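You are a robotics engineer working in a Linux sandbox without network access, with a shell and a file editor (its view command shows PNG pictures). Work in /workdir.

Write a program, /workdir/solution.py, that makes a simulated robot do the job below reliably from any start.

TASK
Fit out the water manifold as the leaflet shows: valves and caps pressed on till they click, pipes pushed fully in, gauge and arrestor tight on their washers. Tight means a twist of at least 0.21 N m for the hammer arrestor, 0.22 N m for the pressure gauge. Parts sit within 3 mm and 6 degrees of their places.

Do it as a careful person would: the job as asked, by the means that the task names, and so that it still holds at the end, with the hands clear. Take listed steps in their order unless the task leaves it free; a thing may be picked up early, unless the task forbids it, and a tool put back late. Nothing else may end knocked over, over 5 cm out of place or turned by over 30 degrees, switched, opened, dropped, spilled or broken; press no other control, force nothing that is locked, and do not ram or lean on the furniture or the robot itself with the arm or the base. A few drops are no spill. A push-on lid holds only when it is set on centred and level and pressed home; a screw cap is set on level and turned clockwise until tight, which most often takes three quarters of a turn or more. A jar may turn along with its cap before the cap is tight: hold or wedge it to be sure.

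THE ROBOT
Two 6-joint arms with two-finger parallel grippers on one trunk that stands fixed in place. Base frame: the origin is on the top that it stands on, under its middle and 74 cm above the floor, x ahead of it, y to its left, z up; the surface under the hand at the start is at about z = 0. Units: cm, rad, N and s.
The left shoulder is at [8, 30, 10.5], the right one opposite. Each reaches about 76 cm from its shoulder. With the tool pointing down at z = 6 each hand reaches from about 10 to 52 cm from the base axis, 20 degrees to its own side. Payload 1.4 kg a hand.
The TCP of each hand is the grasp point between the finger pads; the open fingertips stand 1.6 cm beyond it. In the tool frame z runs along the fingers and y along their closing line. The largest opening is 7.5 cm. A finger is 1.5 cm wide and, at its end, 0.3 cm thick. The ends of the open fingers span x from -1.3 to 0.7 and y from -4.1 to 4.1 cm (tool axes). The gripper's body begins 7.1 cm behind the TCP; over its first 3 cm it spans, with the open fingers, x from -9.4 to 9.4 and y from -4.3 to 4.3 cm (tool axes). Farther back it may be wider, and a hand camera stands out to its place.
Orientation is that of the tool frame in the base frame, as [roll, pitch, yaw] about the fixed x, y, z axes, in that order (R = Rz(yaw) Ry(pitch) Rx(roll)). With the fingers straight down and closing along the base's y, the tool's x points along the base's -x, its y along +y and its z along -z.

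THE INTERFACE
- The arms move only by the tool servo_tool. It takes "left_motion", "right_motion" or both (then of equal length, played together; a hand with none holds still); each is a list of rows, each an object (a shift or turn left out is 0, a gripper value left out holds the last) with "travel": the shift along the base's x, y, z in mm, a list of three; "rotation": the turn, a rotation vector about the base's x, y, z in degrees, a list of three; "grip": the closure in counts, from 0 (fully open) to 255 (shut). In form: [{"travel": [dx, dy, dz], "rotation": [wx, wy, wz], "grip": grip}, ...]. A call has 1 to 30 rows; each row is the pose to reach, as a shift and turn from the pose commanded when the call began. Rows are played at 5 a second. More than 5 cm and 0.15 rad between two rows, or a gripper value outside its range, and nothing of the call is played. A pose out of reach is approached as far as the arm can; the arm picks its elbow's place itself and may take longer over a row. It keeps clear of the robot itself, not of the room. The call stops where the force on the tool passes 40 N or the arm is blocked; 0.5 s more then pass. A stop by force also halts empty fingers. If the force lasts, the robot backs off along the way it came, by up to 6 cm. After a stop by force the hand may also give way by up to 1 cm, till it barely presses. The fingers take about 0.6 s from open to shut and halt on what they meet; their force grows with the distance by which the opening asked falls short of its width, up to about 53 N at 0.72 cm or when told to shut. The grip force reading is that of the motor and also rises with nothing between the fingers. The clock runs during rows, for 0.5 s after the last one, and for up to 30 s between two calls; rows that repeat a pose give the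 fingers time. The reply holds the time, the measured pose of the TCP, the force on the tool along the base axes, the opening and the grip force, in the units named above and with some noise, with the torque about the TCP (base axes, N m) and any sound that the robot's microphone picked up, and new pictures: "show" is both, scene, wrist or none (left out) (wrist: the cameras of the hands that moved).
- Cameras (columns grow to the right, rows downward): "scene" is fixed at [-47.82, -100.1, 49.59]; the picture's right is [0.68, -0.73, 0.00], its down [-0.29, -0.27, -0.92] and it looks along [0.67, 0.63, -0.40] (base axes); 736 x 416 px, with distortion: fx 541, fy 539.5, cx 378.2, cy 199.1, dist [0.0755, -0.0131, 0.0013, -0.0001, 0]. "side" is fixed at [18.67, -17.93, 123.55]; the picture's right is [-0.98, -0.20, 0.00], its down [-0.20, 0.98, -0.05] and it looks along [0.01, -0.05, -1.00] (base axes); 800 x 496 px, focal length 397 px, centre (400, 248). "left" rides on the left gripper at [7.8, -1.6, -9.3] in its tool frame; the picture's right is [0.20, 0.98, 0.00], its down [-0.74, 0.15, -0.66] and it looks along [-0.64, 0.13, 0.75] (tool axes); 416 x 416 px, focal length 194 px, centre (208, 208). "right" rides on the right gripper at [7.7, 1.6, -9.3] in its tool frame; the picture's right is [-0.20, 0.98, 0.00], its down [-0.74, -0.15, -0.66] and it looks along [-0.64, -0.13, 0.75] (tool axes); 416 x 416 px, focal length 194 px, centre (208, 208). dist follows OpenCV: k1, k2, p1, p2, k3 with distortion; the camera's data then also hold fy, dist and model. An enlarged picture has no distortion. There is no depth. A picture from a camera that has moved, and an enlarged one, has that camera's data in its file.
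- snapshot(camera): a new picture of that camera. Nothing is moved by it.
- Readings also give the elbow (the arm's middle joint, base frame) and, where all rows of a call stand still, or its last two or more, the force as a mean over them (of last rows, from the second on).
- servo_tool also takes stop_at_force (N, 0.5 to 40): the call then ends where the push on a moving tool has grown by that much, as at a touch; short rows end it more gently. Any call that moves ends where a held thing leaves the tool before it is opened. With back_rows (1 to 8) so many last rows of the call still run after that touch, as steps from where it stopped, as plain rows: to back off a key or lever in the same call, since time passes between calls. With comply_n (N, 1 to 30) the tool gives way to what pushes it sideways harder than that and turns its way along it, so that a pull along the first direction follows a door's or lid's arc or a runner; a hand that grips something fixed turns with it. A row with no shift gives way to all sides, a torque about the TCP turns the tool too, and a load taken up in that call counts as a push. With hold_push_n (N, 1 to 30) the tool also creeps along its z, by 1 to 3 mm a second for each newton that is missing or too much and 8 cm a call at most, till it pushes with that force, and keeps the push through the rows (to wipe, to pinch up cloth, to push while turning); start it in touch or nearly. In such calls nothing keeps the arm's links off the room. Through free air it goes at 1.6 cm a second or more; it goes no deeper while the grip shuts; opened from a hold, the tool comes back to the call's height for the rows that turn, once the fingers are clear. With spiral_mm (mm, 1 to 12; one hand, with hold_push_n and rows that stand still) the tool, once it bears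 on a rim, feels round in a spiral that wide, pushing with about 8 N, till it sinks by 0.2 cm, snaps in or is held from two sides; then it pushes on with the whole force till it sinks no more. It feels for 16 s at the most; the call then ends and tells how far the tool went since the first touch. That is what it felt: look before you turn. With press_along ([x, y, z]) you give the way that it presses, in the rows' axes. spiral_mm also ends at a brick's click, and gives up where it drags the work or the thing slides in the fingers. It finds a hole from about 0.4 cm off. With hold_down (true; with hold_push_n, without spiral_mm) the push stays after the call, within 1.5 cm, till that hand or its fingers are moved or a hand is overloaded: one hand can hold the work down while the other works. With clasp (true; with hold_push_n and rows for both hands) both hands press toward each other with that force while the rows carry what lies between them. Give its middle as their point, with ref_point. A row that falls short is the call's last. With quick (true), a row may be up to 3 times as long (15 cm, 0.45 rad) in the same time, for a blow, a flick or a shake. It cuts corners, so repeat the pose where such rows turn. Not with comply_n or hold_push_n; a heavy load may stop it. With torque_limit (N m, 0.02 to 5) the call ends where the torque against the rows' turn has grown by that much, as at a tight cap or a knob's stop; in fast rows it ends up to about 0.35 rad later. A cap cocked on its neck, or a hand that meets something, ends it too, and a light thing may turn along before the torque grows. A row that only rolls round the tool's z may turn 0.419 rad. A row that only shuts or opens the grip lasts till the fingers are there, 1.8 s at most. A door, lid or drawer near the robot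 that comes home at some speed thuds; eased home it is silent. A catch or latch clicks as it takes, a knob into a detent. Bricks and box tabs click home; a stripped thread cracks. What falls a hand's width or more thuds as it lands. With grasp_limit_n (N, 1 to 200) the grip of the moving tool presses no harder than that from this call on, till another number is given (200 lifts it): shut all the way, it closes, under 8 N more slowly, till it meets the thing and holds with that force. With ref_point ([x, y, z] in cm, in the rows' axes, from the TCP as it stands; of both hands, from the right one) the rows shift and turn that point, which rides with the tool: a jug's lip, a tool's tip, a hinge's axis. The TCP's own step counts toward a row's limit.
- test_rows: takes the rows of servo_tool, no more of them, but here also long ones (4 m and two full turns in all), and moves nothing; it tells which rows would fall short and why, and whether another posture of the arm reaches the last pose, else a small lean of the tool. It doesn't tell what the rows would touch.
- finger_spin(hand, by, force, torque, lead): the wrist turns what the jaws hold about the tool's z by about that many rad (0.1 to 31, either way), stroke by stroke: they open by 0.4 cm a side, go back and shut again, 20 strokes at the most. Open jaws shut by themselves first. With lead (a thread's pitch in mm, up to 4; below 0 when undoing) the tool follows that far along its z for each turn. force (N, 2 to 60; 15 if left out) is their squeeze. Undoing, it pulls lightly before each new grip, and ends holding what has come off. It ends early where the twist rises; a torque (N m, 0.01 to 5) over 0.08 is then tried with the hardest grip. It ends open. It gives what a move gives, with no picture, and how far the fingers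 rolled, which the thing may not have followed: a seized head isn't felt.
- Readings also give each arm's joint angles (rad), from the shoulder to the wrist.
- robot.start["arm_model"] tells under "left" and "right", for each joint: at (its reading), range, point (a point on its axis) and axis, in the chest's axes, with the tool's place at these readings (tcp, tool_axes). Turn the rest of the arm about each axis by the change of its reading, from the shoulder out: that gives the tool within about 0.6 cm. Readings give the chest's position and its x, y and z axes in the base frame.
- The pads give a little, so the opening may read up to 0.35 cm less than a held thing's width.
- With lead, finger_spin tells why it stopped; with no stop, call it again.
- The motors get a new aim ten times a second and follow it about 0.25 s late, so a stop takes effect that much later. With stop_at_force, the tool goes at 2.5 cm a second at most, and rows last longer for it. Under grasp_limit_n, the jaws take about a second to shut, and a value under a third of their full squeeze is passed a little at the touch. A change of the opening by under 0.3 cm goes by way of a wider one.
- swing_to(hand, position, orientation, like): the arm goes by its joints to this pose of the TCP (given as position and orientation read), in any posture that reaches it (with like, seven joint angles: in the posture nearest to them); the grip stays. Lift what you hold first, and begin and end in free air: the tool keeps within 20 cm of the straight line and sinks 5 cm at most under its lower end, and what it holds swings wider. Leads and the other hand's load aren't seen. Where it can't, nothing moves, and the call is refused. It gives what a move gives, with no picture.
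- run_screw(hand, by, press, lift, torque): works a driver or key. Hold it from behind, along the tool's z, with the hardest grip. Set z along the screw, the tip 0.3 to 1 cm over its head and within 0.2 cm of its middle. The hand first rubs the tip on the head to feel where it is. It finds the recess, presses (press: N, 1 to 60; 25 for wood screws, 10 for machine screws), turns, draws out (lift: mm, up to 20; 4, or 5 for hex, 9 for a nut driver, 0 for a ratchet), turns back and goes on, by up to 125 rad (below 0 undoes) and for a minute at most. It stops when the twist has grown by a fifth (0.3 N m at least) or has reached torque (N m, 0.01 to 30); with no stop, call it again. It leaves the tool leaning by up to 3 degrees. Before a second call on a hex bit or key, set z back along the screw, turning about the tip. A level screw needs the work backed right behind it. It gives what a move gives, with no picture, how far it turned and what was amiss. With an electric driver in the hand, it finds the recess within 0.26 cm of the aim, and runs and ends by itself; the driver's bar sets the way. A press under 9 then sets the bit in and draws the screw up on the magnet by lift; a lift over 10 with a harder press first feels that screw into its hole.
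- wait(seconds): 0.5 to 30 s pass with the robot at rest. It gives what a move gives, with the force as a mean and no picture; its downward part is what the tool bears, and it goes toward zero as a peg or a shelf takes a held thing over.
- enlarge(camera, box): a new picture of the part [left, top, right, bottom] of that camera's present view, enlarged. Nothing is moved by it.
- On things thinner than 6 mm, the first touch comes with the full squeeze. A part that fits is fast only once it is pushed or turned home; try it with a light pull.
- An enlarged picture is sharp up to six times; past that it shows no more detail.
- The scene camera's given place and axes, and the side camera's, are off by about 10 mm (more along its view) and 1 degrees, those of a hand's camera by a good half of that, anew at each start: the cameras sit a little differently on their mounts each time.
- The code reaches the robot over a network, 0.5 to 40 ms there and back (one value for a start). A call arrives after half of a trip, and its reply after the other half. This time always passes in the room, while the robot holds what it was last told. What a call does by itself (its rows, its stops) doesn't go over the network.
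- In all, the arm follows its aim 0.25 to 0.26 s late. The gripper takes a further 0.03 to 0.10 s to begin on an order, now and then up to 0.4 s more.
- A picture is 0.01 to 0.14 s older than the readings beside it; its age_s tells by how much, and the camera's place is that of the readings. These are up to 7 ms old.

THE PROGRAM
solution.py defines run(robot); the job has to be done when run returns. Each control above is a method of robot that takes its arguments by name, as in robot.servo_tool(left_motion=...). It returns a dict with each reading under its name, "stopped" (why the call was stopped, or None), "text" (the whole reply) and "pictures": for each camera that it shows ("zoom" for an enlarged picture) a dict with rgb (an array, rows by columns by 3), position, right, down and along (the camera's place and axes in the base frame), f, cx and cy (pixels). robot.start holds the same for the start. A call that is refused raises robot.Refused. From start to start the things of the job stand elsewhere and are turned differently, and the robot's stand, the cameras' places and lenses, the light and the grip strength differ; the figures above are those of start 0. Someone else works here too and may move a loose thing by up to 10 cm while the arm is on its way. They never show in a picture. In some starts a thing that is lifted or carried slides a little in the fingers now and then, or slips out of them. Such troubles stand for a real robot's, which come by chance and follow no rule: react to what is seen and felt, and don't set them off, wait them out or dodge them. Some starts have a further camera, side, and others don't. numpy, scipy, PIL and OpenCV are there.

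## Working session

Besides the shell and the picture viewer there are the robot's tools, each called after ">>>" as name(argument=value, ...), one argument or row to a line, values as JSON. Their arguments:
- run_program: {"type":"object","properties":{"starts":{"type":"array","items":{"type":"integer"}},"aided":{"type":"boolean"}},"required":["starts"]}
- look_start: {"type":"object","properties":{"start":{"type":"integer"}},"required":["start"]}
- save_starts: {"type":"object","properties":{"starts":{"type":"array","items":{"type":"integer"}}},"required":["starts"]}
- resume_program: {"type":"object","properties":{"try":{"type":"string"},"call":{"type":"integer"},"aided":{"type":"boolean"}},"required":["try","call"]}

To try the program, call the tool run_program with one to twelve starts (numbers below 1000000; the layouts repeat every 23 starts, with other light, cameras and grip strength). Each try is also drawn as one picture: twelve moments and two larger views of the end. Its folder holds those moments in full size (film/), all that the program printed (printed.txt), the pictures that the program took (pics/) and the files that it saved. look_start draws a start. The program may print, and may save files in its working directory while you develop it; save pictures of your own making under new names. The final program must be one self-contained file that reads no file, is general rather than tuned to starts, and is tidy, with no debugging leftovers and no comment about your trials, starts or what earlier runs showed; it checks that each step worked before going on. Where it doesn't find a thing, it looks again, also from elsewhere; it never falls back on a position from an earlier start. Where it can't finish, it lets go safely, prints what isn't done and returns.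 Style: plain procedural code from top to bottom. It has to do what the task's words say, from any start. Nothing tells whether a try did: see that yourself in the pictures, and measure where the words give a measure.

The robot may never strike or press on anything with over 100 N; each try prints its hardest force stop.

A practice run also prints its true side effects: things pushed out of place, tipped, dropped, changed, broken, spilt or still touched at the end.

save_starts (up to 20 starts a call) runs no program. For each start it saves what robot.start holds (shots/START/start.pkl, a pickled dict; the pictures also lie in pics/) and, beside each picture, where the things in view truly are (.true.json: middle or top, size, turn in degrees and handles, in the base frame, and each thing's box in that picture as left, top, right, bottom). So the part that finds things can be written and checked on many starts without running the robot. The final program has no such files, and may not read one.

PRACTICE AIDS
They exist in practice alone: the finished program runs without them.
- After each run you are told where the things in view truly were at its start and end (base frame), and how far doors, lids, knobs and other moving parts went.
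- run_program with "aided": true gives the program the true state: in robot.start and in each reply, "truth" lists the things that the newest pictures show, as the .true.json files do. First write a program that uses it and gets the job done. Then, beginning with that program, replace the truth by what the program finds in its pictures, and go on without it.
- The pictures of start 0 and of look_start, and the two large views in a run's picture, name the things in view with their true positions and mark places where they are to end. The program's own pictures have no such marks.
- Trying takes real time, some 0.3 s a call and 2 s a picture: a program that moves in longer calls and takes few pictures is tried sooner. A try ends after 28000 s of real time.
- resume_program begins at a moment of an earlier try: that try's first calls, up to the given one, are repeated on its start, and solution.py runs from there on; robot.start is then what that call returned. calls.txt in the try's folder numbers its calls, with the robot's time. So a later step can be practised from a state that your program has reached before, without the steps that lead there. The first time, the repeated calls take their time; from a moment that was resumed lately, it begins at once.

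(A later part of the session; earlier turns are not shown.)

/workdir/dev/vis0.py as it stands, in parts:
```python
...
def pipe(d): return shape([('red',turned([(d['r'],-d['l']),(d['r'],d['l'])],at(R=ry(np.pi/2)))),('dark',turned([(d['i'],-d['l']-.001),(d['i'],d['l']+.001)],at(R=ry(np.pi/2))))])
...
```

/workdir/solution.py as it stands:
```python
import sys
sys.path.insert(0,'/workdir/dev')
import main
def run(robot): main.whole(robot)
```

```bash
cd /workdir && for f in main devlog show chk ed vw build; do echo "# $f"; cat dev/$f.py; done
```

```text
# main
import os; os.environ['OPENBLAS_NUM_THREADS']='1'
import core,devlog,pickle,glob,shutil
from core import *
def final(robot):
    P=[]
    for cam,box in (('side',None),('scene',None)):
        try: P.append(robot.snapshot(camera=cam)['pictures'][cam])
        except Exception: pass
    job=devlog.unmark(sorted(glob.glob('marks/*_job.pkl'))[-1])[0]; a=job['arms'][0]; B=a['foot']@inv(nudge(a['stand'],a['trim'][:6]))
    for cam,p in zip(('side','scene')[-len(P):],list(P)):
        for y in (-12,12):
            d=apply(B,(-2,y,8))-p['position']; z=d@p['along']; u,v=p['cx']+p['f']*(d@p['right'])/z,p['cy']+p['f']*(d@p['down'])/z; h=15*p['f']/z
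            try: P.append(robot.enlarge(camera=cam,box=[int(u-h),int(v-h),int(u+h),int(v+h)])['pictures']['zoom'])
            except Exception: pass
    pickle.dump(P,open('out.pkl','wb'))
def whole(robot):
    shutil.copy('/workdir/dev/core.py','core_used.py')
    robot=devlog.Spy(robot); core.run(robot); log('END'); final(robot)
def part(robot,path,last=18):
    robot=devlog.Spy(robot); job,n=devlog.unmark(sorted(glob.glob('/workdir/runs/'+path))[-1],robot)
    while n<last and do_step(job,n): n+=1
    travel(job, job["arms"][0], tucked(job["arms"][0], -1.2)); log('END',n); final(robot)
# devlog
import pickle,os,time,numpy as np,cv2
np.set_printoptions(precision=2,suppress=True,linewidth=200)
cv2.setNumThreads(1)
S={'f':None,'n':0,'t':0.0,'calls':0,'on':False}
def log(*a):
    if S['on']:
        if S['f'] is None: S['f']=open('log.txt','w')
        print('%4d %6.1f'%(S['calls'],S['t']),*[round(float(x),3) if isinstance(x,(float,np.floating)) else x for x in a],file=S['f'],flush=True)
    elif S.get('echo'): print(*a)
def keep(view,arm,picture):
    view['id']=S['n']; S['n']+=1
    if S['on']:
        os.makedirs('views',exist_ok=True)
        pickle.dump(dict(view,arm=arm['name'],call=S['calls'],raw={k:v for k,v in picture.items() if k!='rgb'},truth=S.get('truth')),open('views/%04d.pkl'%view['id'],'wb'))
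def mark(name,obj):
    if S['on']:
        os.makedirs('marks',exist_ok=True)
        class P(pickle.Pickler):
            def persistent_id(s,o): return 'robot' if isinstance(o,Spy) else None
        P(open('marks/%04d_%s.pkl'%(S['calls'],name),'wb')).dump((obj,S['n']))
def unmark(path,robot=None):
    class U(pickle.Unpickler):
        def persistent_load(s,i): return robot
    obj,S['n']=U(open(path,'rb')).load(); S['calls']=int(os.path.basename(path)[:4]); return obj
SKIP=('left_','right_','chest','time_s','right joints','left joints','stops so far')
class Spy:
    def __init__(s,robot): s.r=robot; s.start=robot.start; s.Refused=robot.Refused; S['on']=True
    def __getattr__(s,k):
        def f(**kw):
            r=getattr(s.r,k)(**kw); S['calls']+=1; S['t']=r.get('time_s',S['t'])
            if r.get('pictures'): S['truth']=r.get('truth')
            t=[l for l in r.get('text','').split('\n') if l and not l.startswith(SKIP) and '.png' not in l]
            if t and k not in('snapshot','enlarge'): log('   >>',k,' | '.join(t)[:400])
            return r
        return f
# show
import sys,os,glob,pickle; sys.path.insert(0,'/workdir/dev')
os.environ['OPENBLAS_NUM_THREADS']='1'
from core import *; from vw import sheet; import devlog
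def rundir(s):
    s=str(s)
    return sorted(glob.glob('/workdir/runs/'+(s if '_' in s else '*_start'+s)))[-1]
def view(d,i): return pickle.load(open(f'{d}/views/{i:04d}.pkl','rb'))
def over(v,fits,k=2):
    im=cv2.resize(v['rgb'],None,fx=k,fy=k,interpolation=cv2.INTER_CUBIC)
    for eye,kind,pose in fits:
        w=dict(v,eye=eye)
        for u in (outline(w,kind,pose,hand_in(w),500)[1]+.5)*k-.5: cv2.circle(im,tuple(int(round(x)) for x in u),1,(0,255,0),-1)
    cv2.putText(im,str(v['id']),(5,15*k),0,.5*k,(255,255,0),k)
    return im
def truth(s):
    from ex import true_parts
    w=sorted([p['pose'][:2,3] for p in true_parts(s%23,SAME) if p['kind']=='washer'],key=lambda p:-p[1])
    yaw=np.pi/4 if s%23 in (9,16,19) else 0
    c=(w[0]+w[1])/2-apply(turn(Z,yaw),(-9,-36.5,0))[:2]
    if not yaw: c=np.round(c/5)*5
    M=at(*c)@turn(Z,yaw)
    return M,true_parts(s%23,M)
if __name__=='__main__':
    os.system("rm -f /workdir/v/a.png")
    d=rundir(sys.argv[1]); ims=[]
    for a in sys.argv[2:]:
        i=int(a.rstrip('r')); ims.append(over(view(d,i),[] if a[-1]=='r' else [devlog.unmark(f) for f in glob.glob(f'{d}/marks/*_fit{i:04d}*.pkl')]))
    c=min(4,len(ims)); sheet(ims,c,'a',.5 if c>2 else .75)
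# chk
import sys; sys.path.insert(0,'/workdir/dev')
from show import *
import time
def firstjob(d):
    F=sorted(glob.glob(d+'/marks/*_job.pkl')); j=devlog.unmark(F[0])
    return j[0] if isinstance(j,tuple) else devlog.unmark(F[-1])
if __name__=='__main__':
  for a in sys.argv[1:]:
    d=rundir(a); s=int(d.split('start')[-1]); job=firstjob(d); o=[]
    for p in truth(s)[1]:
        c=[q for q in job['parts'] if q['kind']==p['kind']]
        q=min(c,key=lambda q:norm(middle(q)-middle(p))) if c else None
        g=gap(p['pose'],unspun(p['kind'],q['pose'],p['pose'])) if c else np.ones(6)
        if norm(g[3:])>.6 or norm(g[:3])>.12: o.append((p['kind'],g))
    print(a,len(job['parts']),o)
# ed
import glob
def F(p): return glob.glob('/workdir/src/%s*.py'%p)[0] if '/' not in str(p) else p
def sub(p,a,b):
    p=F(p); t=open(p).read(); assert t.count(a)>=1,(p,a); open(p,'w').write(t.replace(a,b))
def put(p,new):
    "replace (or append) the top-level functions given in new"
    import re
    p=F(p); t=open(p).read()
    for f in re.split(r'\n\n\n(?=def )',new.strip('\n')):
        name=re.match(r'def (\w+)',f).group(1); m=re.search(r'^def %s\(.*?\n\n\n'%name,t,re.S|re.M)
        t=t[:m.start()]+f+'\n\n\n'+t[m.end():] if m else t+f+'\n\n\n'
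    open(p,'w').write(t)
def cut(p,*names):
    import re
    p=F(p); t=open(p).read()
    for name in names:
        m=re.search(r'^def %s\(.*?\n\n\n'%name,t,re.S|re.M); t=t[:m.start()]+t[m.end():]
    open(p,'w').write(t)
# vw
import numpy as np, cv2, glob, pickle
from PIL import Image
def sheet(ims,cols,name,scale=1):
    H=max(i.shape[0] for i in ims); W=max(i.shape[1] for i in ims)
    rows=-(-len(ims)//cols); o=np.zeros((rows*H,cols*W,3),np.uint8)
    for k,i in enumerate(ims):
        if i.ndim==2: i=np.dstack([i]*3)
        o[k//cols*H:k//cols*H+i.shape[0],k%cols*W:k%cols*W+i.shape[1]]=i
    if scale!=1: o=cv2.resize(o,None,fx=scale,fy=scale,interpolation=cv2.INTER_AREA if scale<1 else cv2.INTER_CUBIC)
    Image.fromarray(o).save('/workdir/v/'+name+'.png')
def last(s): return sorted(glob.glob(f'/workdir/runs/*_start{s}'))[-1]
PAL=np.array([(150,110,70),(255,255,255),(0,0,0),(255,230,0),(255,120,0),(255,0,0),(0,60,255),(0,220,0),(128,128,128),(255,0,255)],np.uint8)
# build
import glob,sys
t=''.join(open(f).read() for f in sorted(glob.glob('/workdir/src/[0-9]*.py'))).rstrip()+'\n'
open('/workdir/dev/core.py','w').write(t)
if 'final' in sys.argv:
    open('/workdir/solution.py','w').write(''.join(l for l in t.splitlines(True) if not l.rstrip().endswith('#D')))
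```

```bash
cd /workdir && python dev/build.py && df -h . | tail -1 && du -sh runs
```

```text
/dev/vda        252G  3.6G   78G   5% /
1.5G	runs
```

>>> run_program(
  starts=[1,2],
)

```text
start 1: the program ran to its end; ended at 963 s after 696 calls; force stops 0; side effects: none; picture: runs/017_start1/film.png
truly, at the start (base frame, cm): red tee handle middle [24.1, 20.0, 0.9], turned 167.0 degrees; red pipe middle [11.0, 3.4, 0.8], turned -111.0 degrees; red tee handle middle [39.1, -32.1, 0.9], turned -13.0 degrees; red pipe middle [13.5, -4.6, 0.8], turned -62.0 degrees; blue tee handle middle [40.1, 4.6, 0.9], turned -109.0 degrees; blue pipe middle [37.5, 13.9, 0.8], turned -126.0 degrees; blue tee handle middle [48.5, -4.6, 0.9], turned -71.0 degrees; blue pipe middle [18.4, -10.8, 0.8], turned -88.0 degrees; fiber washer middle [21.0, -63.4, 1.8], turned -90.0 degrees; fiber washer middle [20.9, -69.6, 1.8], turned -93.0 degrees; stop valve middle [29.8, -69.0, 3.4], turned 52.0 degrees; stop valve middle [43.2, -74.7, 3.4], turned 124.0 degrees; stop valve middle [21.7, -39.2, 3.4], turned 119.0 degrees; stop valve middle [44.0, -42.8, 3.4], turned -152.0 degrees; blanking cap middle [45.2, -54.7, 1.4], turned 15.0 degrees; blanking cap middle [39.8, -20.7, 1.4], turned 153.0 degrees
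truly, at the end (base frame, cm): red tee handle middle [24.1, 20.0, 0.9], turned 167.0 degrees; red pipe middle [11.0, 3.4, 0.8], turned -111.0 degrees; red tee handle middle [39.1, -32.1, 0.9], turned -13.0 degrees; red pipe middle [13.1, -3.9, 0.8], turned -62.0 degrees; blue tee handle middle [40.1, 4.6, 0.9], turned -109.0 degrees; blue pipe middle [37.5, 13.9, 0.8], turned -126.0 degrees; blue tee handle middle [48.5, -4.6, 0.9], turned -71.0 degrees; blue pipe middle [18.4, -10.8, 0.8], turned -88.0 degrees; fiber washer middle [30.0, -51.4, 5.6], turned 91.0 degrees; fiber washer middle [29.9, -8.5, 5.6], turned 88.0 degrees; stop valve middle [28.8, -33.9, 8.8], turned -90.0 degrees; stop valve middle [43.2, -74.7, 3.4], turned 124.0 degrees; stop valve middle [28.8, -26.1, 8.8], turned -90.0 degrees; stop valve middle [28.8, -15.3, 8.8], turned -90.0 degrees; blanking cap middle [30.0, -44.7, 6.8], turned 165.0 degrees; blanking cap middle [30.0, -20.7, 6.8], turned 168.0 degrees
Not done: the valve at -9.3 cm along the manifold.
Not done: the red pipe at +14.7 cm along the manifold.
Not done: the red pipe at +3.9 cm along the manifold.
Not done: the blue pipe at -3.9 cm along the manifold.
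Not done: the blue pipe at -9.3 cm along the manifold.
Not done: the red handle at +14.7 cm along the manifold.
Not done: the red handle at +3.9 cm along the manifold.
Not done: the blue handle at -3.9 cm along the manifold.
Not done: the blue handle at -9.3 cm along the manifold.

start 2: the program ran to its end; ended at 1122 s after 817 calls; force stops 0; side effects: none; picture: runs/017_start2/film.png
truly, at the start (base frame, cm): red tee handle middle [36.5, -3.6, 0.9], turned -74.0 degrees; red pipe middle [35.6, 7.2, 0.8], turned -68.0 degrees; red tee handle middle [47.8, -3.7, 0.9], turned -123.0 degrees; red pipe middle [24.5, 5.5, 1.8], turned -90.0 degrees; blue tee handle middle [28.4, 21.7, 0.9], turned -54.0 degrees; blue pipe middle [23.8, 11.5, 1.8], turned -90.0 degrees; blue tee handle middle [34.3, 17.6, 0.9], turned 125.0 degrees; blue pipe middle [13.3, -1.4, 0.8], turned -85.0 degrees; fiber washer middle [21.0, -63.4, 1.8], turned -90.0 degrees; fiber washer middle [21.0, -69.6, 1.8], turned -90.0 degrees; stop valve middle [36.9, -38.0, 3.4], turned 170.0 degrees; stop valve middle [9.4, -62.6, 3.4], turned -133.0 degrees; stop valve middle [23.6, -42.9, 3.4], turned 103.0 degrees; stop valve middle [37.9, -54.0, 3.4], turned -174.0 degrees; blanking cap middle [14.7, -42.2, 1.4], turned 120.0 degrees; blanking cap middle [17.4, -51.7, 1.4], turned -101.0 degrees
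truly, at the end (base frame, cm): red tee handle middle [36.5, -3.6, 0.9], turned -74.0 degrees; red pipe middle [24.0, -15.3, 9.0], turned -91.0 degrees; red tee handle middle [47.8, -3.7, 0.9], turned -123.0 degrees; red pipe middle [24.5, 5.5, 1.8], turned -90.0 degrees; blue tee handle middle [28.4, 21.7, 0.9], turned -54.0 degrees; blue pipe middle [23.8, 11.5, 1.8], turned -90.0 degrees; blue tee handle middle [34.3, 17.6, 0.9], turned 125.0 degrees; blue pipe middle [13.3, -1.4, 0.8], turned -85.0 degrees; fiber washer middle [30.0, -8.5, 5.6], turned 30.0 degrees; fiber washer middle [30.0, -51.5, 5.6], turned -41.0 degrees; stop valve middle [28.8, -39.3, 8.8], turned -90.0 degrees; stop valve middle [28.8, -15.3, 8.8], turned -90.0 degrees; stop valve middle [28.8, -33.9, 8.8], turned -90.0 degrees; stop valve middle [28.8, -26.1, 8.8], turned -90.0 degrees; blanking cap middle [30.0, -44.7, 6.8], turned -106.0 degrees; blanking cap middle [30.0, -20.7, 6.8], turned -10.0 degrees
Not done: the red pipe at +3.9 cm along the manifold.
Not done: the blue pipe at -3.9 cm along the manifold.
Not done: the blue pipe at -9.3 cm along the manifold.
Not done: the red handle at +14.7 cm along the manifold.
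Not done: the red handle at +3.9 cm along the manifold.
Not done: the blue handle at -3.9 cm along the manifold.
Not done: the blue handle at -9.3 cm along the manifold.
```

```bash
cd /workdir
cat > dev/lg <<'E'
#!/bin/bash
# lg START [from to] : short log
d=$(ls -d /workdir/runs/*_start$1 2>/dev/null | tail -1); [[ $1 == *_* ]] && d=/workdir/runs/$1
awk -v a=${2:-0} -v b=${3:-99999} '$1>=a && $1<=b' $d/log.txt | grep -Ev "${4:-guess|follow|calibrate|travel|  fix|found}" | sed -E 's/ +/ /g; s/\[ /[/g; s/ \]/]/g; s/np.float64//g; s/([0-9]\.[0-9]{3})[0-9]+/\1/g' | cut -c1-${W:-170}
E
chmod +x dev/lg; dev/lg 2 0 420
```

```text
 8 8.6 fingers 0.543 [0.01 -0. 0. 0.46 -0.39 0.17]
 16 17.4 fingers 0.625 [-0.01 -0.02 -0. 0. 0.06 0.17]
 50 62.2 leaflet 0.686 [23.38 -10.79] 8.575
 143 137.5 STEP 0 washer 21.5
 143 137.5 plan washer 983 16 [(0.331)] right [0.05 0.28] [-1.15 0.59 1.45 1.1 -0.01 -0.06 0.76 0.36 1.62 1.16 -0.01 -0.25]
 143 137.5 plan washer 915 16 [(0.385)] right [0.11 0.28] [-1.27 0.82 1.06 1.25 -0.01 0.6 0.76 0.36 1.62 1.16 -0.01 -0.25]
 148 145.4 check_place washer 96 0.388 0.971 [-0.67 -0.45 -0. 0.05 0.08 0.18] [-8.94 -33.64 1.2]
 151 148.9 check_place washer 97 0.388 0.93 [-0.25 0.04 -0. 0.01 -0.02 0.08] [-8.93 -33.67 1.29]
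 151 148.9 close_in [0.06 0.12 -0.05] [0.2 0.2 0.8]
 154 152.2 check_hold washer 98 0.36 0.459 [-0.2 8.77 0.04 -0.22 -0.12 0.57] [-0.28 -0.13 1.88] 3.07
 156 158.7 check_hold washer 99 0.455 0.455 [-0.69 -0.65 0.1 -0.02 0. 0.04] [-0.31 -0.13 1.91] 3.07
 157 158.7 SIGHT washer [0.02 0.06 4.14] [0.69 0.76 -0.7] drift [0.03 0.04 -0.02] [2.9 1.4 1.8]
 160 162.7 check_hold washer 101 0.416 0.493 [-0.05 -9.38 0.11 0.14 0.05 -0.47] [-0.17 -0.07 1.44] 3.07
 161 162.7 SIGHT washer [-0.21 0.05 1.46] [8.33 -4.61 -0.25] drift [0.08 0.02 -0.06] [0.3 -0.4 0.7]
 164 167.7 check_hold washer 103 0.381 0.439 [-0.95 5.56 -0.09 0.14 0.04 -0.17] [-0.03 -0.04 1.27] 3.07
 165 167.7 SIGHT washer [0.07 -0. 1.14] [-4.18 3.29 -0.3] drift [0.1 0.02 -0.03] [1.7 1. 2.6]
 168 171.8 check_hold washer 105 0.363 0.363 [0.63 -1.8 0.01 0.08 -0.02 -0.17] [0.05 -0.06 1.1] 3.07
 169 171.8 SIGHT washer [-0.02 -0.03 0.45] [0.98 -1.73 -0.04] drift [0.12 -0.07 0.04] [-1.4 -1.5 -0.9]
 173 176.1 IN PLACE washer 107 0.432 0.578 [-0.22 0.37 -0. 0.01 0.02 -0.01]
 173 176.1 STEP 1 washer -21.5
 173 176.1 plan washer 732 16 [(0.394)] right [0.11 0.29] [-1.27 0.82 1.06 1.26 -0.01 0.6 -0.77 0.37 1.61 1.16 -0.01 0.31]
 177 184.7 check_place washer 109 0.377 0.978 [-0.39 0.14 0. 0.1 0.32 0.24] [-8.88 -39.68 1.29]
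 180 188.0 check_place washer 110 0.414 0.907 [-0.44 0.08 0. 0.1 0.02 0.06] [-8.78 -39.67 1.34]
 180 188.0 close_in [0.1 -0.09 0.23] [0.1 -3.3 1.4]
 182 189.7 check_place washer 111 0.414 0.898 [-0.36 0.06 0. 0.04 -0.05 0.03] [-8.74 -39.72 1.38]
 182 189.7 close_in [0.15 0.11 0.41] [2.2 -10.5 1.5]
 184 191.3 check_place washer 112 0.419 0.913 [-0.05 -0.05 0. -0.27 0.03 -0.05] [-9. -39.69 1.32]
 184 191.3 close_in [0.03 0.25 0.04] [-0.8 0.3 -1.3]
 187 194.5 check_hold washer 113 0.442 0.442 [0.7 -0.54 0.01 -0.1 -0.08 0.15] [-0.15 -0.07 1.36] 3.01
 189 198.4 check_hold washer 114 0.392 0.392 [-0.27 -0.96 -0.01 -0.04 -0.01 0.06] [-0.19 -0.08 1.42] 3.01
 190 198.4 SIGHT washer [-0.11 0.08 3.77] [-0.13 -0.4 -0.01] drift [0.08 -0.01 -0.] [2.8 -2.8 1.]
 193 202.7 check_hold washer 116 0.391 0.461 [-0.47 9.56 -0.02 -0.13 -0.05 0.49] [-0.32 -0.13 1.9] 3.01
 194 202.7 SIGHT washer [0.08 0.13 0.87] [8.25 4.39 0.14] drift [0.06 -0.04 -0.03] [3.9 -2.1 8.]
 197 206.8 check_hold washer 118 0.342 0.342 [0.23 -3.45 -0. 0.06 -0. -0.18] [-0.27 -0.13 1.73] 3.01
 198 206.8 SIGHT washer [0.47 -0.08 0.11] [-4.19 -2.13 0.39] drift [0.15 0.11 0.01] [-2.2 0.6 -0.5]
 202 211.3 IN PLACE washer 120 0.585 0.566 [0.17 -0.05 0. 0. -0.01 -0.19]
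 202 211.3 STEP 2 arrestor 21.5
 239 242.8 plan arrestor 1494 2 [(2.415)] right [0.02 2.39] [0.96 0.2 1.94 0.99 -0.02 -0.05 0.73 0.36 1.48 1.31 -0.02 -0.02]
 244 247.7 check_place arrestor 151 0.602 0.833 [0.11 -0.03 -0. -0.06 -0.1 0.14] [-8.48 22.01 0.14]
 247 252.2 check_place arrestor 152 0.575 0.792 [-0.04 -0.13 -0. 0.14 -0.05 -0.07] [-8.34 21.96 0.08]
 247 252.2 close_in [0.07 0.06 -0.14] [0.1 1.2 0.7]
 250 255.4 check_hold arrestor 153 0.604 0.604 [-0.13 -0.22 0. -0.01 -0.02 -0.06] [-0.08 -0.02 3.99] 2.7
 252 258.2 check_hold arrestor 154 0.556 0.556 [-0.15 0.29 -0. 0.04 0.02 0.] [-0.04 0. 3.99] 2.7
 253 258.2 SIGHT arrestor [0.01 0.01 2.94] [-0.35 -0.01 0.07] drift [0.05 -0.04 -0.01] [-2.1 -1.8 -1.]
 256 262.4 check_hold arrestor 156 0.559 0.559 [-0.49 -0.26 0. 0. 0.04 -0.01] [-0.04 0.04 3.97] 2.69
 257 262.4 SIGHT arrestor [-0.02 0.04 0.08] [0.54 0.19 0.04] drift [0.1 -0.05 0.02] [4.3 5.1 4.8]
 260 266.4 check_hold arrestor 158 0.572 0.572 [-0.01 0.02 -0. 0.01 0. -0.] [-0.04 0.04 3.97] 2.69
 261 266.4 SIGHT arrestor [-0.03 0.05 0.09] [0.33 0.26 0.27] drift [-0.02 0. 0.03] [-1.2 -2.8 -2.3]
 262 271.6 stroke 19 40 61 61 2.1 True 0.1 [3.1 0.1 1.1] 2.7 10.581
 268 293.3 stroke 19 19 61 61 6.3 True 0.01 [0.7 0.8 0.8] 2.69 10.528
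 274 315.7 stroke 19 19 61 61 10.5 True 0.07 [1.7 1.1 1.3] 2.7 10.517
 280 340.2 stroke 19 19 61 61 14.7 True 0.13 [4.3 2.5 3.8] 2.7 10.349
 286 362.4 stroke 19 19 61 61 18.9 True 0.08 [3.6 0.9 2.8] 2.69 10.258
 292 384.1 stroke 19 19 61 61 23.1 True 0.06 [1.4 0.3 1.2] 2.7 10.108
 297 401.5 >> servo_tool stopped in row 20 (right hand): the torque grew by the amount asked; the commanded pose is now the measured one
 297 401.5 stroke 19 19 43 61 25.5 False -0.11 [-0.6 -0.6 0.] 2.69 10.037
 298 402.6 twist 0.26 [0.69 0.36 1.5 1.3 -0.01 0.25]
 299 403.8 twist 0.47 [0.69 0.36 1.49 1.3 -0.01 0.28]
 300 404.9 twist 0.62 [0.68 0.36 1.5 1.3 -0.01 0.33]
 305 410.9 IN PLACE arrestor 160 0.374 0.843 [0.06 -0.24 0. -0.01 0.02 0.09]
 305 410.9 STEP 3 gauge -21.5
 305 410.9 plan gauge 572 6 [(2.623)] right [0.11 2.52] [-0.9 0.6 1.39 1.15 0. 0.44 -0.74 0.37 1.48 1.29 -0. 0.08]
 309 417.2 check_place gauge 162 0.644 0.897 [0.01 -0.13 -0. -0.06 -0.04 -0.09] [0.57 -28.35 -0.07]
 312 420.8 check_place gauge 163 0.644 0.919 [0.41 -0.17 -0. 0.13 0.14 0.03] [0.7 -28.2 -0.04]
 312 420.8 close_in [-0.03 -0.09 -0.22] [0.3 0.2 1.2]
 314 422.5 check_place gauge 164 0.625 0.918 [0.11 -0.16 -0. 0.06 0.05 0.02] [0.76 -28.15 -0.02]
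 314 422.5 close_in [0.14 0.19 0.02] [-1.8 2.2 0.1]
 317 425.7 check_hold gauge 165 0.588 0.588 [0.39 0.08 -0. 0.01 -0.06 -0.] [-0.13 -0.05 3.45] 5.1
 319 429.1 check_hold gauge 166 0.619 0.619 [-0.08 0.05 0. 0.02 0.01 -0.03] [-0.1 -0.04 3.42] 5.1
 320 429.1 SIGHT gauge [0.09 -0.04 2.9] [0.34 0.24 -0.23] drift [0.04 -0.02 0.01] [3.3 -2.7 0.5]
 323 433.6 check_hold gauge 168 0.614 0.614 [-0.1 0.9 0. 0.06 0.01 -0.01] [-0.05 -0.04 3.41] 5.1
 324 433.6 SIGHT gauge [-0.01 0.02 0.03] [0.71 0.58 -0.04] drift [0.07 0.04 -0.03] [3.3 -3.4 3.1]
 327 437.6 check_hold gauge 170 0.622 0.622 [0.02 0.35 0. 0.02 -0. 0.] [-0.03 -0.04 3.41] 5.1
 328 437.6 SIGHT gauge [-0.01 0.01 0.03] [0.93 0.68 -0.15] drift [0.06 0.13 -0.04] [-1.1 0.7 -2.]
 329 443.8 stroke 18 40 60 60 2.0 True 0.09 [1.2 -2.5 0.5] 5.1 9.946
 335 463.6 stroke 18 18 60 60 6.2 True 0.1 [1.8 -2.2 2.] 5.06 10.007
 341 485.0 stroke 18 18 60 60 10.4 True 0.08 [0.8 -4.4 2.4] 5.09 9.918
 347 507.1 stroke 18 18 60 60 14.6 True 0.08 [1.9 -3.3 4.] 5.1 9.837
 353 526.8 stroke 18 18 60 60 18.8 True 0.1 [1.9 -2.8 2.8] 5.07 9.638
 359 546.2 stroke 18 18 60 60 23.0 True 0.1 [2.8 -3.7 1.7] 5.06 9.388
 364 563.2 >> servo_tool stopped in row 20 (right hand): the torque grew by the amount asked; the commanded pose is now the measured one
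 364 563.2 stroke 18 18 42 60 25.4 False -0.08 [0. 0.4 0.2] 5.1 9.359
 365 564.4 twist 0.39 [-0.76 0.37 1.51 1.27 0. 0.26]
 366 565.5 twist 0.74 [-0.77 0.37 1.51 1.27 -0. 0.28]
 371 570.9 IN PLACE gauge 172 0.719 0.853 [0.38 0.17 0. 0. -0.02 -0.06]
 371 570.9 STEP 4 cap 9.3
 371 570.9 plan cap 714 3 [(0.092)] right [0.08 0.01] [-1.14 -0.28 2.48 0.92 0.01 0.73 0.38 0.13 1.89 1.13 -0.01 -0.1]
 371 570.9 plan cap 693 2 [(0.080)] right [0.07 0.01] [-1.08 0.15 2.08 0.9 0.01 0. 0.38 0.13 1.89 1.13 -0.01 -0.1]
 375 575.5 check_place cap 174 0.434 0.774 [-0.31 0.05 0. -0.09 0.07 0.13] [-12.71 -21.67 0.14]
 378 579.0 check_place cap 175 0.523 0.848 [-0.06 -0.23 0. 0.07 -0.02 -0.02] [-12.64 -21.69 0.12]
 378 579.0 close_in [0.32 -0.03 0.33] [0. -0.6 1.1]
 380 580.7 check_place cap 176 0.511 0.823 [-0.02 0.09 -0. 0.05 0.16 0.04] [-12.58 -21.53 0.15]
 380 580.7 close_in [-0.17 -0.04 -0.03] [-1.6 -0.2 -1.8]
 383 583.9 check_hold cap 177 0.563 0.563 [0.26 0.35 0. -0.01 -0.03 0.03] [0.14 -0.02 2.05] 2.43
 385 589.0 check_hold cap 178 0.493 0.493 [-0.45 0.24 -0. 0.01 0.01 -0.01] [0.16 -0.01 2.05] 2.43
 386 589.0 SIGHT cap [-0.06 0.13 4.55] [0.37 0.97 -0.41] drift [0.01 0.01 -0.03] [-0.3 -1.1 1.2]
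 389 593.3 check_hold cap 180 0.464 0.464 [0.19 0.02 -0. 0. -0.01 0.] [0.16 -0.02 2.05] 2.43
 390 593.3 SIGHT cap [-0.05 0.05 1.2] [-0.25 0.05 0.31] drift [-0.01 0.09 -0.01] [0.3 0.2 1.7]
 391 596.4 >> servo_tool heard: snap
 393 597.3 check_hold cap 182 0.528 0.528 [-0.08 -0.38 0. -0.02 0. 0.] [0.14 -0.01 2.05] 2.43
 394 597.3 SIGHT cap [-0.03 0.01 0.07] [0.06 -0.34 -0.03] drift [-0.06 0.12 0.02] [0.8 -1. -0.1]
 398 601.6 IN PLACE cap 184 0.486 0.816 [-0.14 -0.26 0. 0. -0.01 0.]
 398 601.6 STEP 5 cap -14.7
 398 601.6 plan cap 637 10 [(0.172)] right [0.08 0.09] [-1.14 -0.28 2.48 0.92 0.01 0.73 -0.43 0.15 1.86 1.14 -0. -0.91]
 402 609.0 check_place cap 186 0.546 0.793 [-0.03 0.26 -0. 0. 0.1 0.12] [-15.32 -12.16 0.13]
 405 612.6 check_place cap 187 0.623 0.882 [-0.04 0.03 0. 0.01 0.02 -0.01] [-15.31 -12.14 0.12]
 405 612.6 close_in [0.2 0.02 0.03] [-0.2 0.7 2.1]
 408 615.8 check_hold cap 188 0.541 0.541 [0.33 -0.55 0. -0.12 -0.02 -0.1] [-0.33 -0.02 1.86] 2.46
 410 622.4 check_hold cap 189 0.479 0.479 [-0.28 0.74 -0. 0.02 0.01 0.] [-0.31 -0.01 1.86] 2.46
 411 622.4 SIGHT cap [0.08 0.12 4.62] [0.31 0.58 -0.02] drift [0.07 -0.01 -0.02] [-0.7 -0.3 -1.5]
 414 626.8 check_hold cap 191 0.477 0.477 [-0.03 0.09 -0. 0.01 -0. -0.] [-0.3 -0.01 1.86] 2.46
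 415 626.8 SIGHT cap [-0.08 0.01 1.39] [0.12 -0.03 -0.06] drift [0.11 0.06 0.] [0.4 -1.1 1.3]
 416 629.9 >> servo_tool heard: snap
 418 630.8 check_hold cap 193 0.574 0.574 [0.33 -0.22 0. -0.02 -0.01 0.01] [-0.32 -0.02 1.87] 2.46
 419 630.8 SIGHT cap [-0.03 0. 0.07] [-0.09 -0.35 0.05] drift [0.07 0.15 -0.] [-2.3 -1.6 -0.6]
```

View /workdir/runs/017_start2/film.png

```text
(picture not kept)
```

```bash
cd /workdir && dev/lg 2 420 820 "guess|follow|calibrate|travel|  fix|check_hold|check_place|close_in"
```

```text
 423 635.2 IN PLACE cap 195 0.523 0.797 [0.19 -0.04 0. 0. -0.02 -0.01]
 423 635.2 STEP 6 valve 14.7
 423 635.2 plan valve 78 12 [(3.009)] right [0.3 0.41] [-0.34 0.23 1.86 1.03 0.18 1.45 0.51 0.04 1.86 1.09 0.07 0.55]
 423 635.2 plan valve 49 8 [(2.609)] right [0.2 0.41] [-0.74 0.7 1.18 1.26 0. 0.76 0.47 0.18 1.72 1.24 -0.01 0.51]
 423 635.2 plan valve 52 8 [(2.068)] right [0.18 1.59] [-1.32 0.57 1.46 1.25 0.1 -0.54 0.43 0.33 1.61 1.36 -0.09 0.46]
 423 635.2 plan valve 67 2 [(2.820)] right [0.93 1.59] [-1. -0.32 2.48 0.92 -0.16 1.95 0.43 0.33 1.61 1.36 -0.09 0.46]
 437 656.1 SIGHT valve [0.02 0.01 4.61] [0.45 -1.28 0.22] drift [-0.09 -0.04 0.04] [1.1 -0.7 0.4]
 441 660.5 SIGHT valve [0.01 0.05 1.05] [-0.42 0.05 0.32] drift [-0.12 -0.02 0.08] [2.4 1.2 0.7]
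 442 663.6 >> servo_tool heard: snap
 445 664.5 SIGHT valve [0.02 0.04 -0.07] [-0.23 0.22 -0.09] drift [-0.08 -0.08 0.07] [-1.7 0.2 -1.8]
 449 669.1 IN PLACE valve 207 0.466 0.531 [-0.16 0.18 -0.38 0.02 -0.02 -0.07]
 449 669.1 STEP 7 valve 3.9
 449 669.1 plan valve 60 8 [(1.996)] right [1.61 0.08] [-0.34 0.24 1.89 0.99 0.18 1.45 0.14 -0.1 2.03 1.03 0.01 0.18]
 449 669.1 plan valve 31 2 [(0.165)] right [0.15 0.02] [-0.74 0.7 1.21 1.23 0. 0.76 0.13 0.07 1.89 1.19 -0.01 0.16]
 449 669.1 plan valve 49 2 [(1.930)] right [0.93 0.69] [-1. -0.32 2.48 0.92 -0.16 1.95 0.11 0.23 1.75 1.35 -0.03 0.15]
 463 688.6 SIGHT valve [0.11 0.04 4.54] [-0.11 -0.17 -0.33] drift [0.05 -0. 0.] [3.8 -0.7 1.5]
 467 693.0 SIGHT valve [-0.06 0.03 1.24] [-0.13 0.27 0.18] drift [0.03 -0.09 -0.07] [0.2 -0.5 0.5]
 468 696.1 >> servo_tool heard: snap
 471 697.0 SIGHT valve [-0.05 0.03 -0.01] [0.33 0.06 0.18] drift [-0.06 -0.09 -0.05] [-3.3 -1.1 -2.1]
 475 701.6 IN PLACE valve 219 0.52 0.481 [-0.11 -0.01 0.26 0.03 -0.01 -0.13]
 475 701.6 STEP 8 valve -3.9
 475 701.6 plan valve 60 8 [(1.990)] right [1.61 0.07] [-0.34 0.24 1.89 0.99 0.18 1.45 -0.16 -0.09 2.03 1.04 -0.04 -0.12]
 475 701.6 plan valve 49 2 [(1.942)] right [0.93 0.71] [-1. -0.32 2.48 0.92 -0.16 1.95 -0.13 0.23 1.74 1.35 0.02 -0.09]
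 489 725.8 SIGHT valve [-0.01 0.04 4.62] [-0.03 0.15 -0.45] drift [-0.03 -0.01 -0.01] [-3. 0.3 -2.6]
 493 730.3 SIGHT valve [-0. 0.05 1.22] [-0.12 0.1 0.28] drift [-0.08 0.07 0.02] [-0.1 -0.5 0.5]
 494 733.4 >> servo_tool heard: snap
 497 734.4 SIGHT valve [0. 0.03 -0.07] [0.26 0.15 0.11] drift [-0.06 0. 0.01] [-2.3 0.3 -1.1]
 501 739.0 IN PLACE valve 230 0.507 0.478 [0.32 0.24 0.14 0.04 -0. -0.25]
 501 739.0 STEP 9 valve -9.3
 501 739.0 plan valve 60 10 [(2.309)] right [1.62 0.39] [-0.34 0.24 1.88 0.99 0.18 1.45 -0.36 -0.03 1.97 1.04 -0.07 -0.32]
 516 760.1 SIGHT valve [0.05 -0.15 4.61] [0.03 0.53 -0.22] drift [0.04 -0.01 -0.03] [2.7 -0.1 0.1]
 520 764.5 SIGHT valve [-0.04 0.03 1.22] [0.56 -0.22 0.33] drift [-0.04 -0.09 0.01] [2.5 -0.9 0.8]
 521 767.6 >> servo_tool heard: snap
 524 768.6 SIGHT valve [0. 0.01 0.] [0.22 -0.11 0.02] drift [-0.04 -0.06 -0.02] [-1. 1.8 -1.4]
 528 773.1 IN PLACE valve 242 0.419 0.417 [0.2 -0.06 0.24 0.02 -0.02 -0.1]
 528 773.1 STEP 10 pipe red 14.7
 528 773.1 plan pipe 595 2 [(0.425)] right [0.2 0.13] [1.11 0.51 1.58 0.95 0.17 1.17 0.69 -0.22 2.1 1.12 0.1 0.73]
 528 773.1 plan pipe 484 2 [(0.342)] right [0.12 0.13] [0.9 0.76 1.17 1.05 0.07 0.55 0.69 -0.22 2.1 1.12 0.1 0.73]
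 545 792.8 SIGHT pipe [2.31 0.21 3.09] [0.09 -3.61 0.93] drift [0.05 -0.1 -0.04] [1.3 2.5 1.3]
 549 796.8 SIGHT pipe [-0.07 -0.18 2.06] [-0.2 0.46 -0.72] drift [0.04 0.01 0.] [-4.3 -1.8 -1.6]
 553 801.1 SIGHT pipe [-0.01 -0. 1.96] [-0.26 1.04 -0.02] drift [0.04 -0.02 -0.] [-3.9 -1. -1.9]
 557 805.1 SIGHT pipe [-0.14 -0.03 1.89] [0.16 4.77 0.82] drift [-0.01 -0. 0.02] [-2. -0.6 -1.6]
 561 809.5 SIGHT pipe [-0.08 -0.05 1.74] [0.11 4.9 0.91] drift [-0.03 0.02 -0.] [2.3 1. 0.6]
 565 814.0 SIGHT pipe [-0.21 -0.11 0.73] [-0.59 3.36 0.31] drift [-0.07 0.09 -0.03] [-1.1 -2.5 -2.8]
 569 818.4 SIGHT pipe [0.27 -0.37 -0.3] [-1.17 -2.18 -1.73] drift [0.02 -0.05 -0.] [0.5 1.7 -1.3]
 573 822.6 IN PLACE pipe 264 0.341 0.749 [-0. -0.32 -0.48 -0.15 0.01 -0.01]
 573 822.6 STEP 11 pipe red 3.9
 573 822.6 plan pipe 445 2 [(0.375)] right [0.2 0.08] [1.11 0.51 1.58 0.95 0.17 1.17 0.2 -0.42 2.24 1.16 0.02 0.23]
 592 840.2 STEP 11 pipe red 3.9
 592 840.2 plan pipe 484 2 [(1.726)] right [0.97 0.02] [1.14 0.5 1.6 1.03 0.02 -1.97 0.17 -0.24 2.14 1.25 -0.01 0.21]
 608 861.9 STEP 11 pipe red 3.9
 608 861.9 plan pipe 511 2 [(4.732)] right [2.52 0.23] [0.97 0.68 1.35 1.22 -0.18 1.01 0.15 -0.07 2.04 1.36 -0.04 0.18]
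 625 882.2 STEP 11 pipe red 3.9
 625 882.2 plan pipe 459 19 [(7.473)] right [6.3 0.08] [1.1 0.54 1.52 1.15 -0.13 -2.01 0.19 -0.37 2.21 1.14 0.02 0.22]
 643 903.8 STEP 11 pipe red 3.9
 643 903.8 plan pipe 514 28 [(8.611)] right [8.43 0.08] [1.04 0.29 1.91 0.62 0. 1.12 0.2 -0.42 2.24 1.16 0.02 0.23]
 660 924.2 STEP 11 pipe red 3.9
 660 924.2 plan pipe 510 33 [(10.350)] right [5.36 1.14] [1.28 0.43 1.79 0.83 0.32 -1.84 0.14 0.09 1.95 1.46 -0.06 0.16]
 682 953.0 STEP 11 pipe red 3.9
 682 953.0 plan pipe 503 34 [(10.738)] right [10.56 0.08] [1.14 0.75 1.19 1.37 0.23 1.18 0.2 -0.42 2.24 1.16 0.02 0.23]
 704 979.8 STEP 11 pipe red 3.9
 704 979.8 plan pipe 473 34 [(13.904)] right [13.15 0.02] [1.18 0.73 1.25 1.39 0.12 -1.91 0.17 -0.24 2.14 1.25 -0.01 0.21]
 723 1003.5 STEP 11 pipe red 3.9
 723 1003.5 plan pipe 502 34 [(12.834)] right [7.85 1.15] [0.92 0.82 1.2 1.37 -0.33 0.92 0.14 0.09 1.95 1.46 -0.06 0.16]
 724 1008.6 >> servo_tool right hand out of reach, approached as far as the arm can: row 19 (row 19: joint 4 at its end (1 is at the shoulder); short by 0.6 cm and 0.14 r
 726 1010.3 STEP 11 pipe red 3.9
 726 1010.3 plan pipe 495 44 [(15.217)] right [14.46 0.02] [1.07 0.32 1.89 0.71 -0.15 -2.01 0.17 -0.24 2.14 1.25 -0.01 0.21]
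 745 1030.6 STEP 11 pipe red 3.9
 745 1030.6 plan pipe 510 46 [(16.436)] right [14.02 0.32] [0.98 0.34 1.84 0.64 -0.03 1.06 0.18 -0.33 2.18 1.12 0.02 0.21]
 745 1030.6 plan pipe 9830 441 [(13.126), (12.975), (17.297), (23.312)] right [6.48 0.25 0.07 0.08] [1.07 0.49 1.59 0.89 0.27 1.09 1.44 0.43 1.72 0.64 -0.07 -0.08 1.43 0.
 759 1051.6 STEP 11 pipe red 3.9
 759 1051.6 plan pipe 486 38 [(17.566)] right [17.39 0.08] [1.04 0.28 1.93 0.58 0.02 1.09 0.2 -0.42 2.24 1.16 0.02 0.23]
 759 1051.6 plan pipe 9806 447 [(14.721), (13.995), (18.527), (24.542)] right [7.63 0.09 0.1 0.08] [0.89 0.77 1.18 1.27 -0.14 0.92 -1.12 0.65 1.43 1.23 0.06 -0.29 -1.23 0
 776 1070.2 STEP 11 pipe red 3.9
 776 1070.2 plan pipe 486 38 [(18.040)] right [13.05 1.14] [1.26 0.26 2.08 0.44 0.27 -1.85 0.14 0.09 1.95 1.46 -0.06 0.16]
 776 1070.2 plan pipe 9806 451 [(14.600), (13.742), (18.563), (24.578)] right [7.37 0.09 0.1 0.08] [1.33 0.41 1.77 0.93 0.19 -1.78 -1.12 0.65 1.43 1.23 0.06 -0.29 -1.23 0
 792 1092.7 STEP 11 pipe red 3.9
 792 1092.7 plan pipe 489 34 [(17.756)] right [17.58 0.08] [1.07 0.26 1.93 0.59 0.07 1.12 0.2 -0.42 2.24 1.16 0.02 0.23]
 792 1092.7 plan pipe 9809 1055 [(16.350), (16.168), (20.308), (26.323)] right [9.67 0.25 0.07 0.08] [1.11 0.55 1.48 1.25 -0.27 -2. 1.44 0.43 1.72 0.64 -0.07 -0.08 1.43 0
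 811 1121.8 END
```

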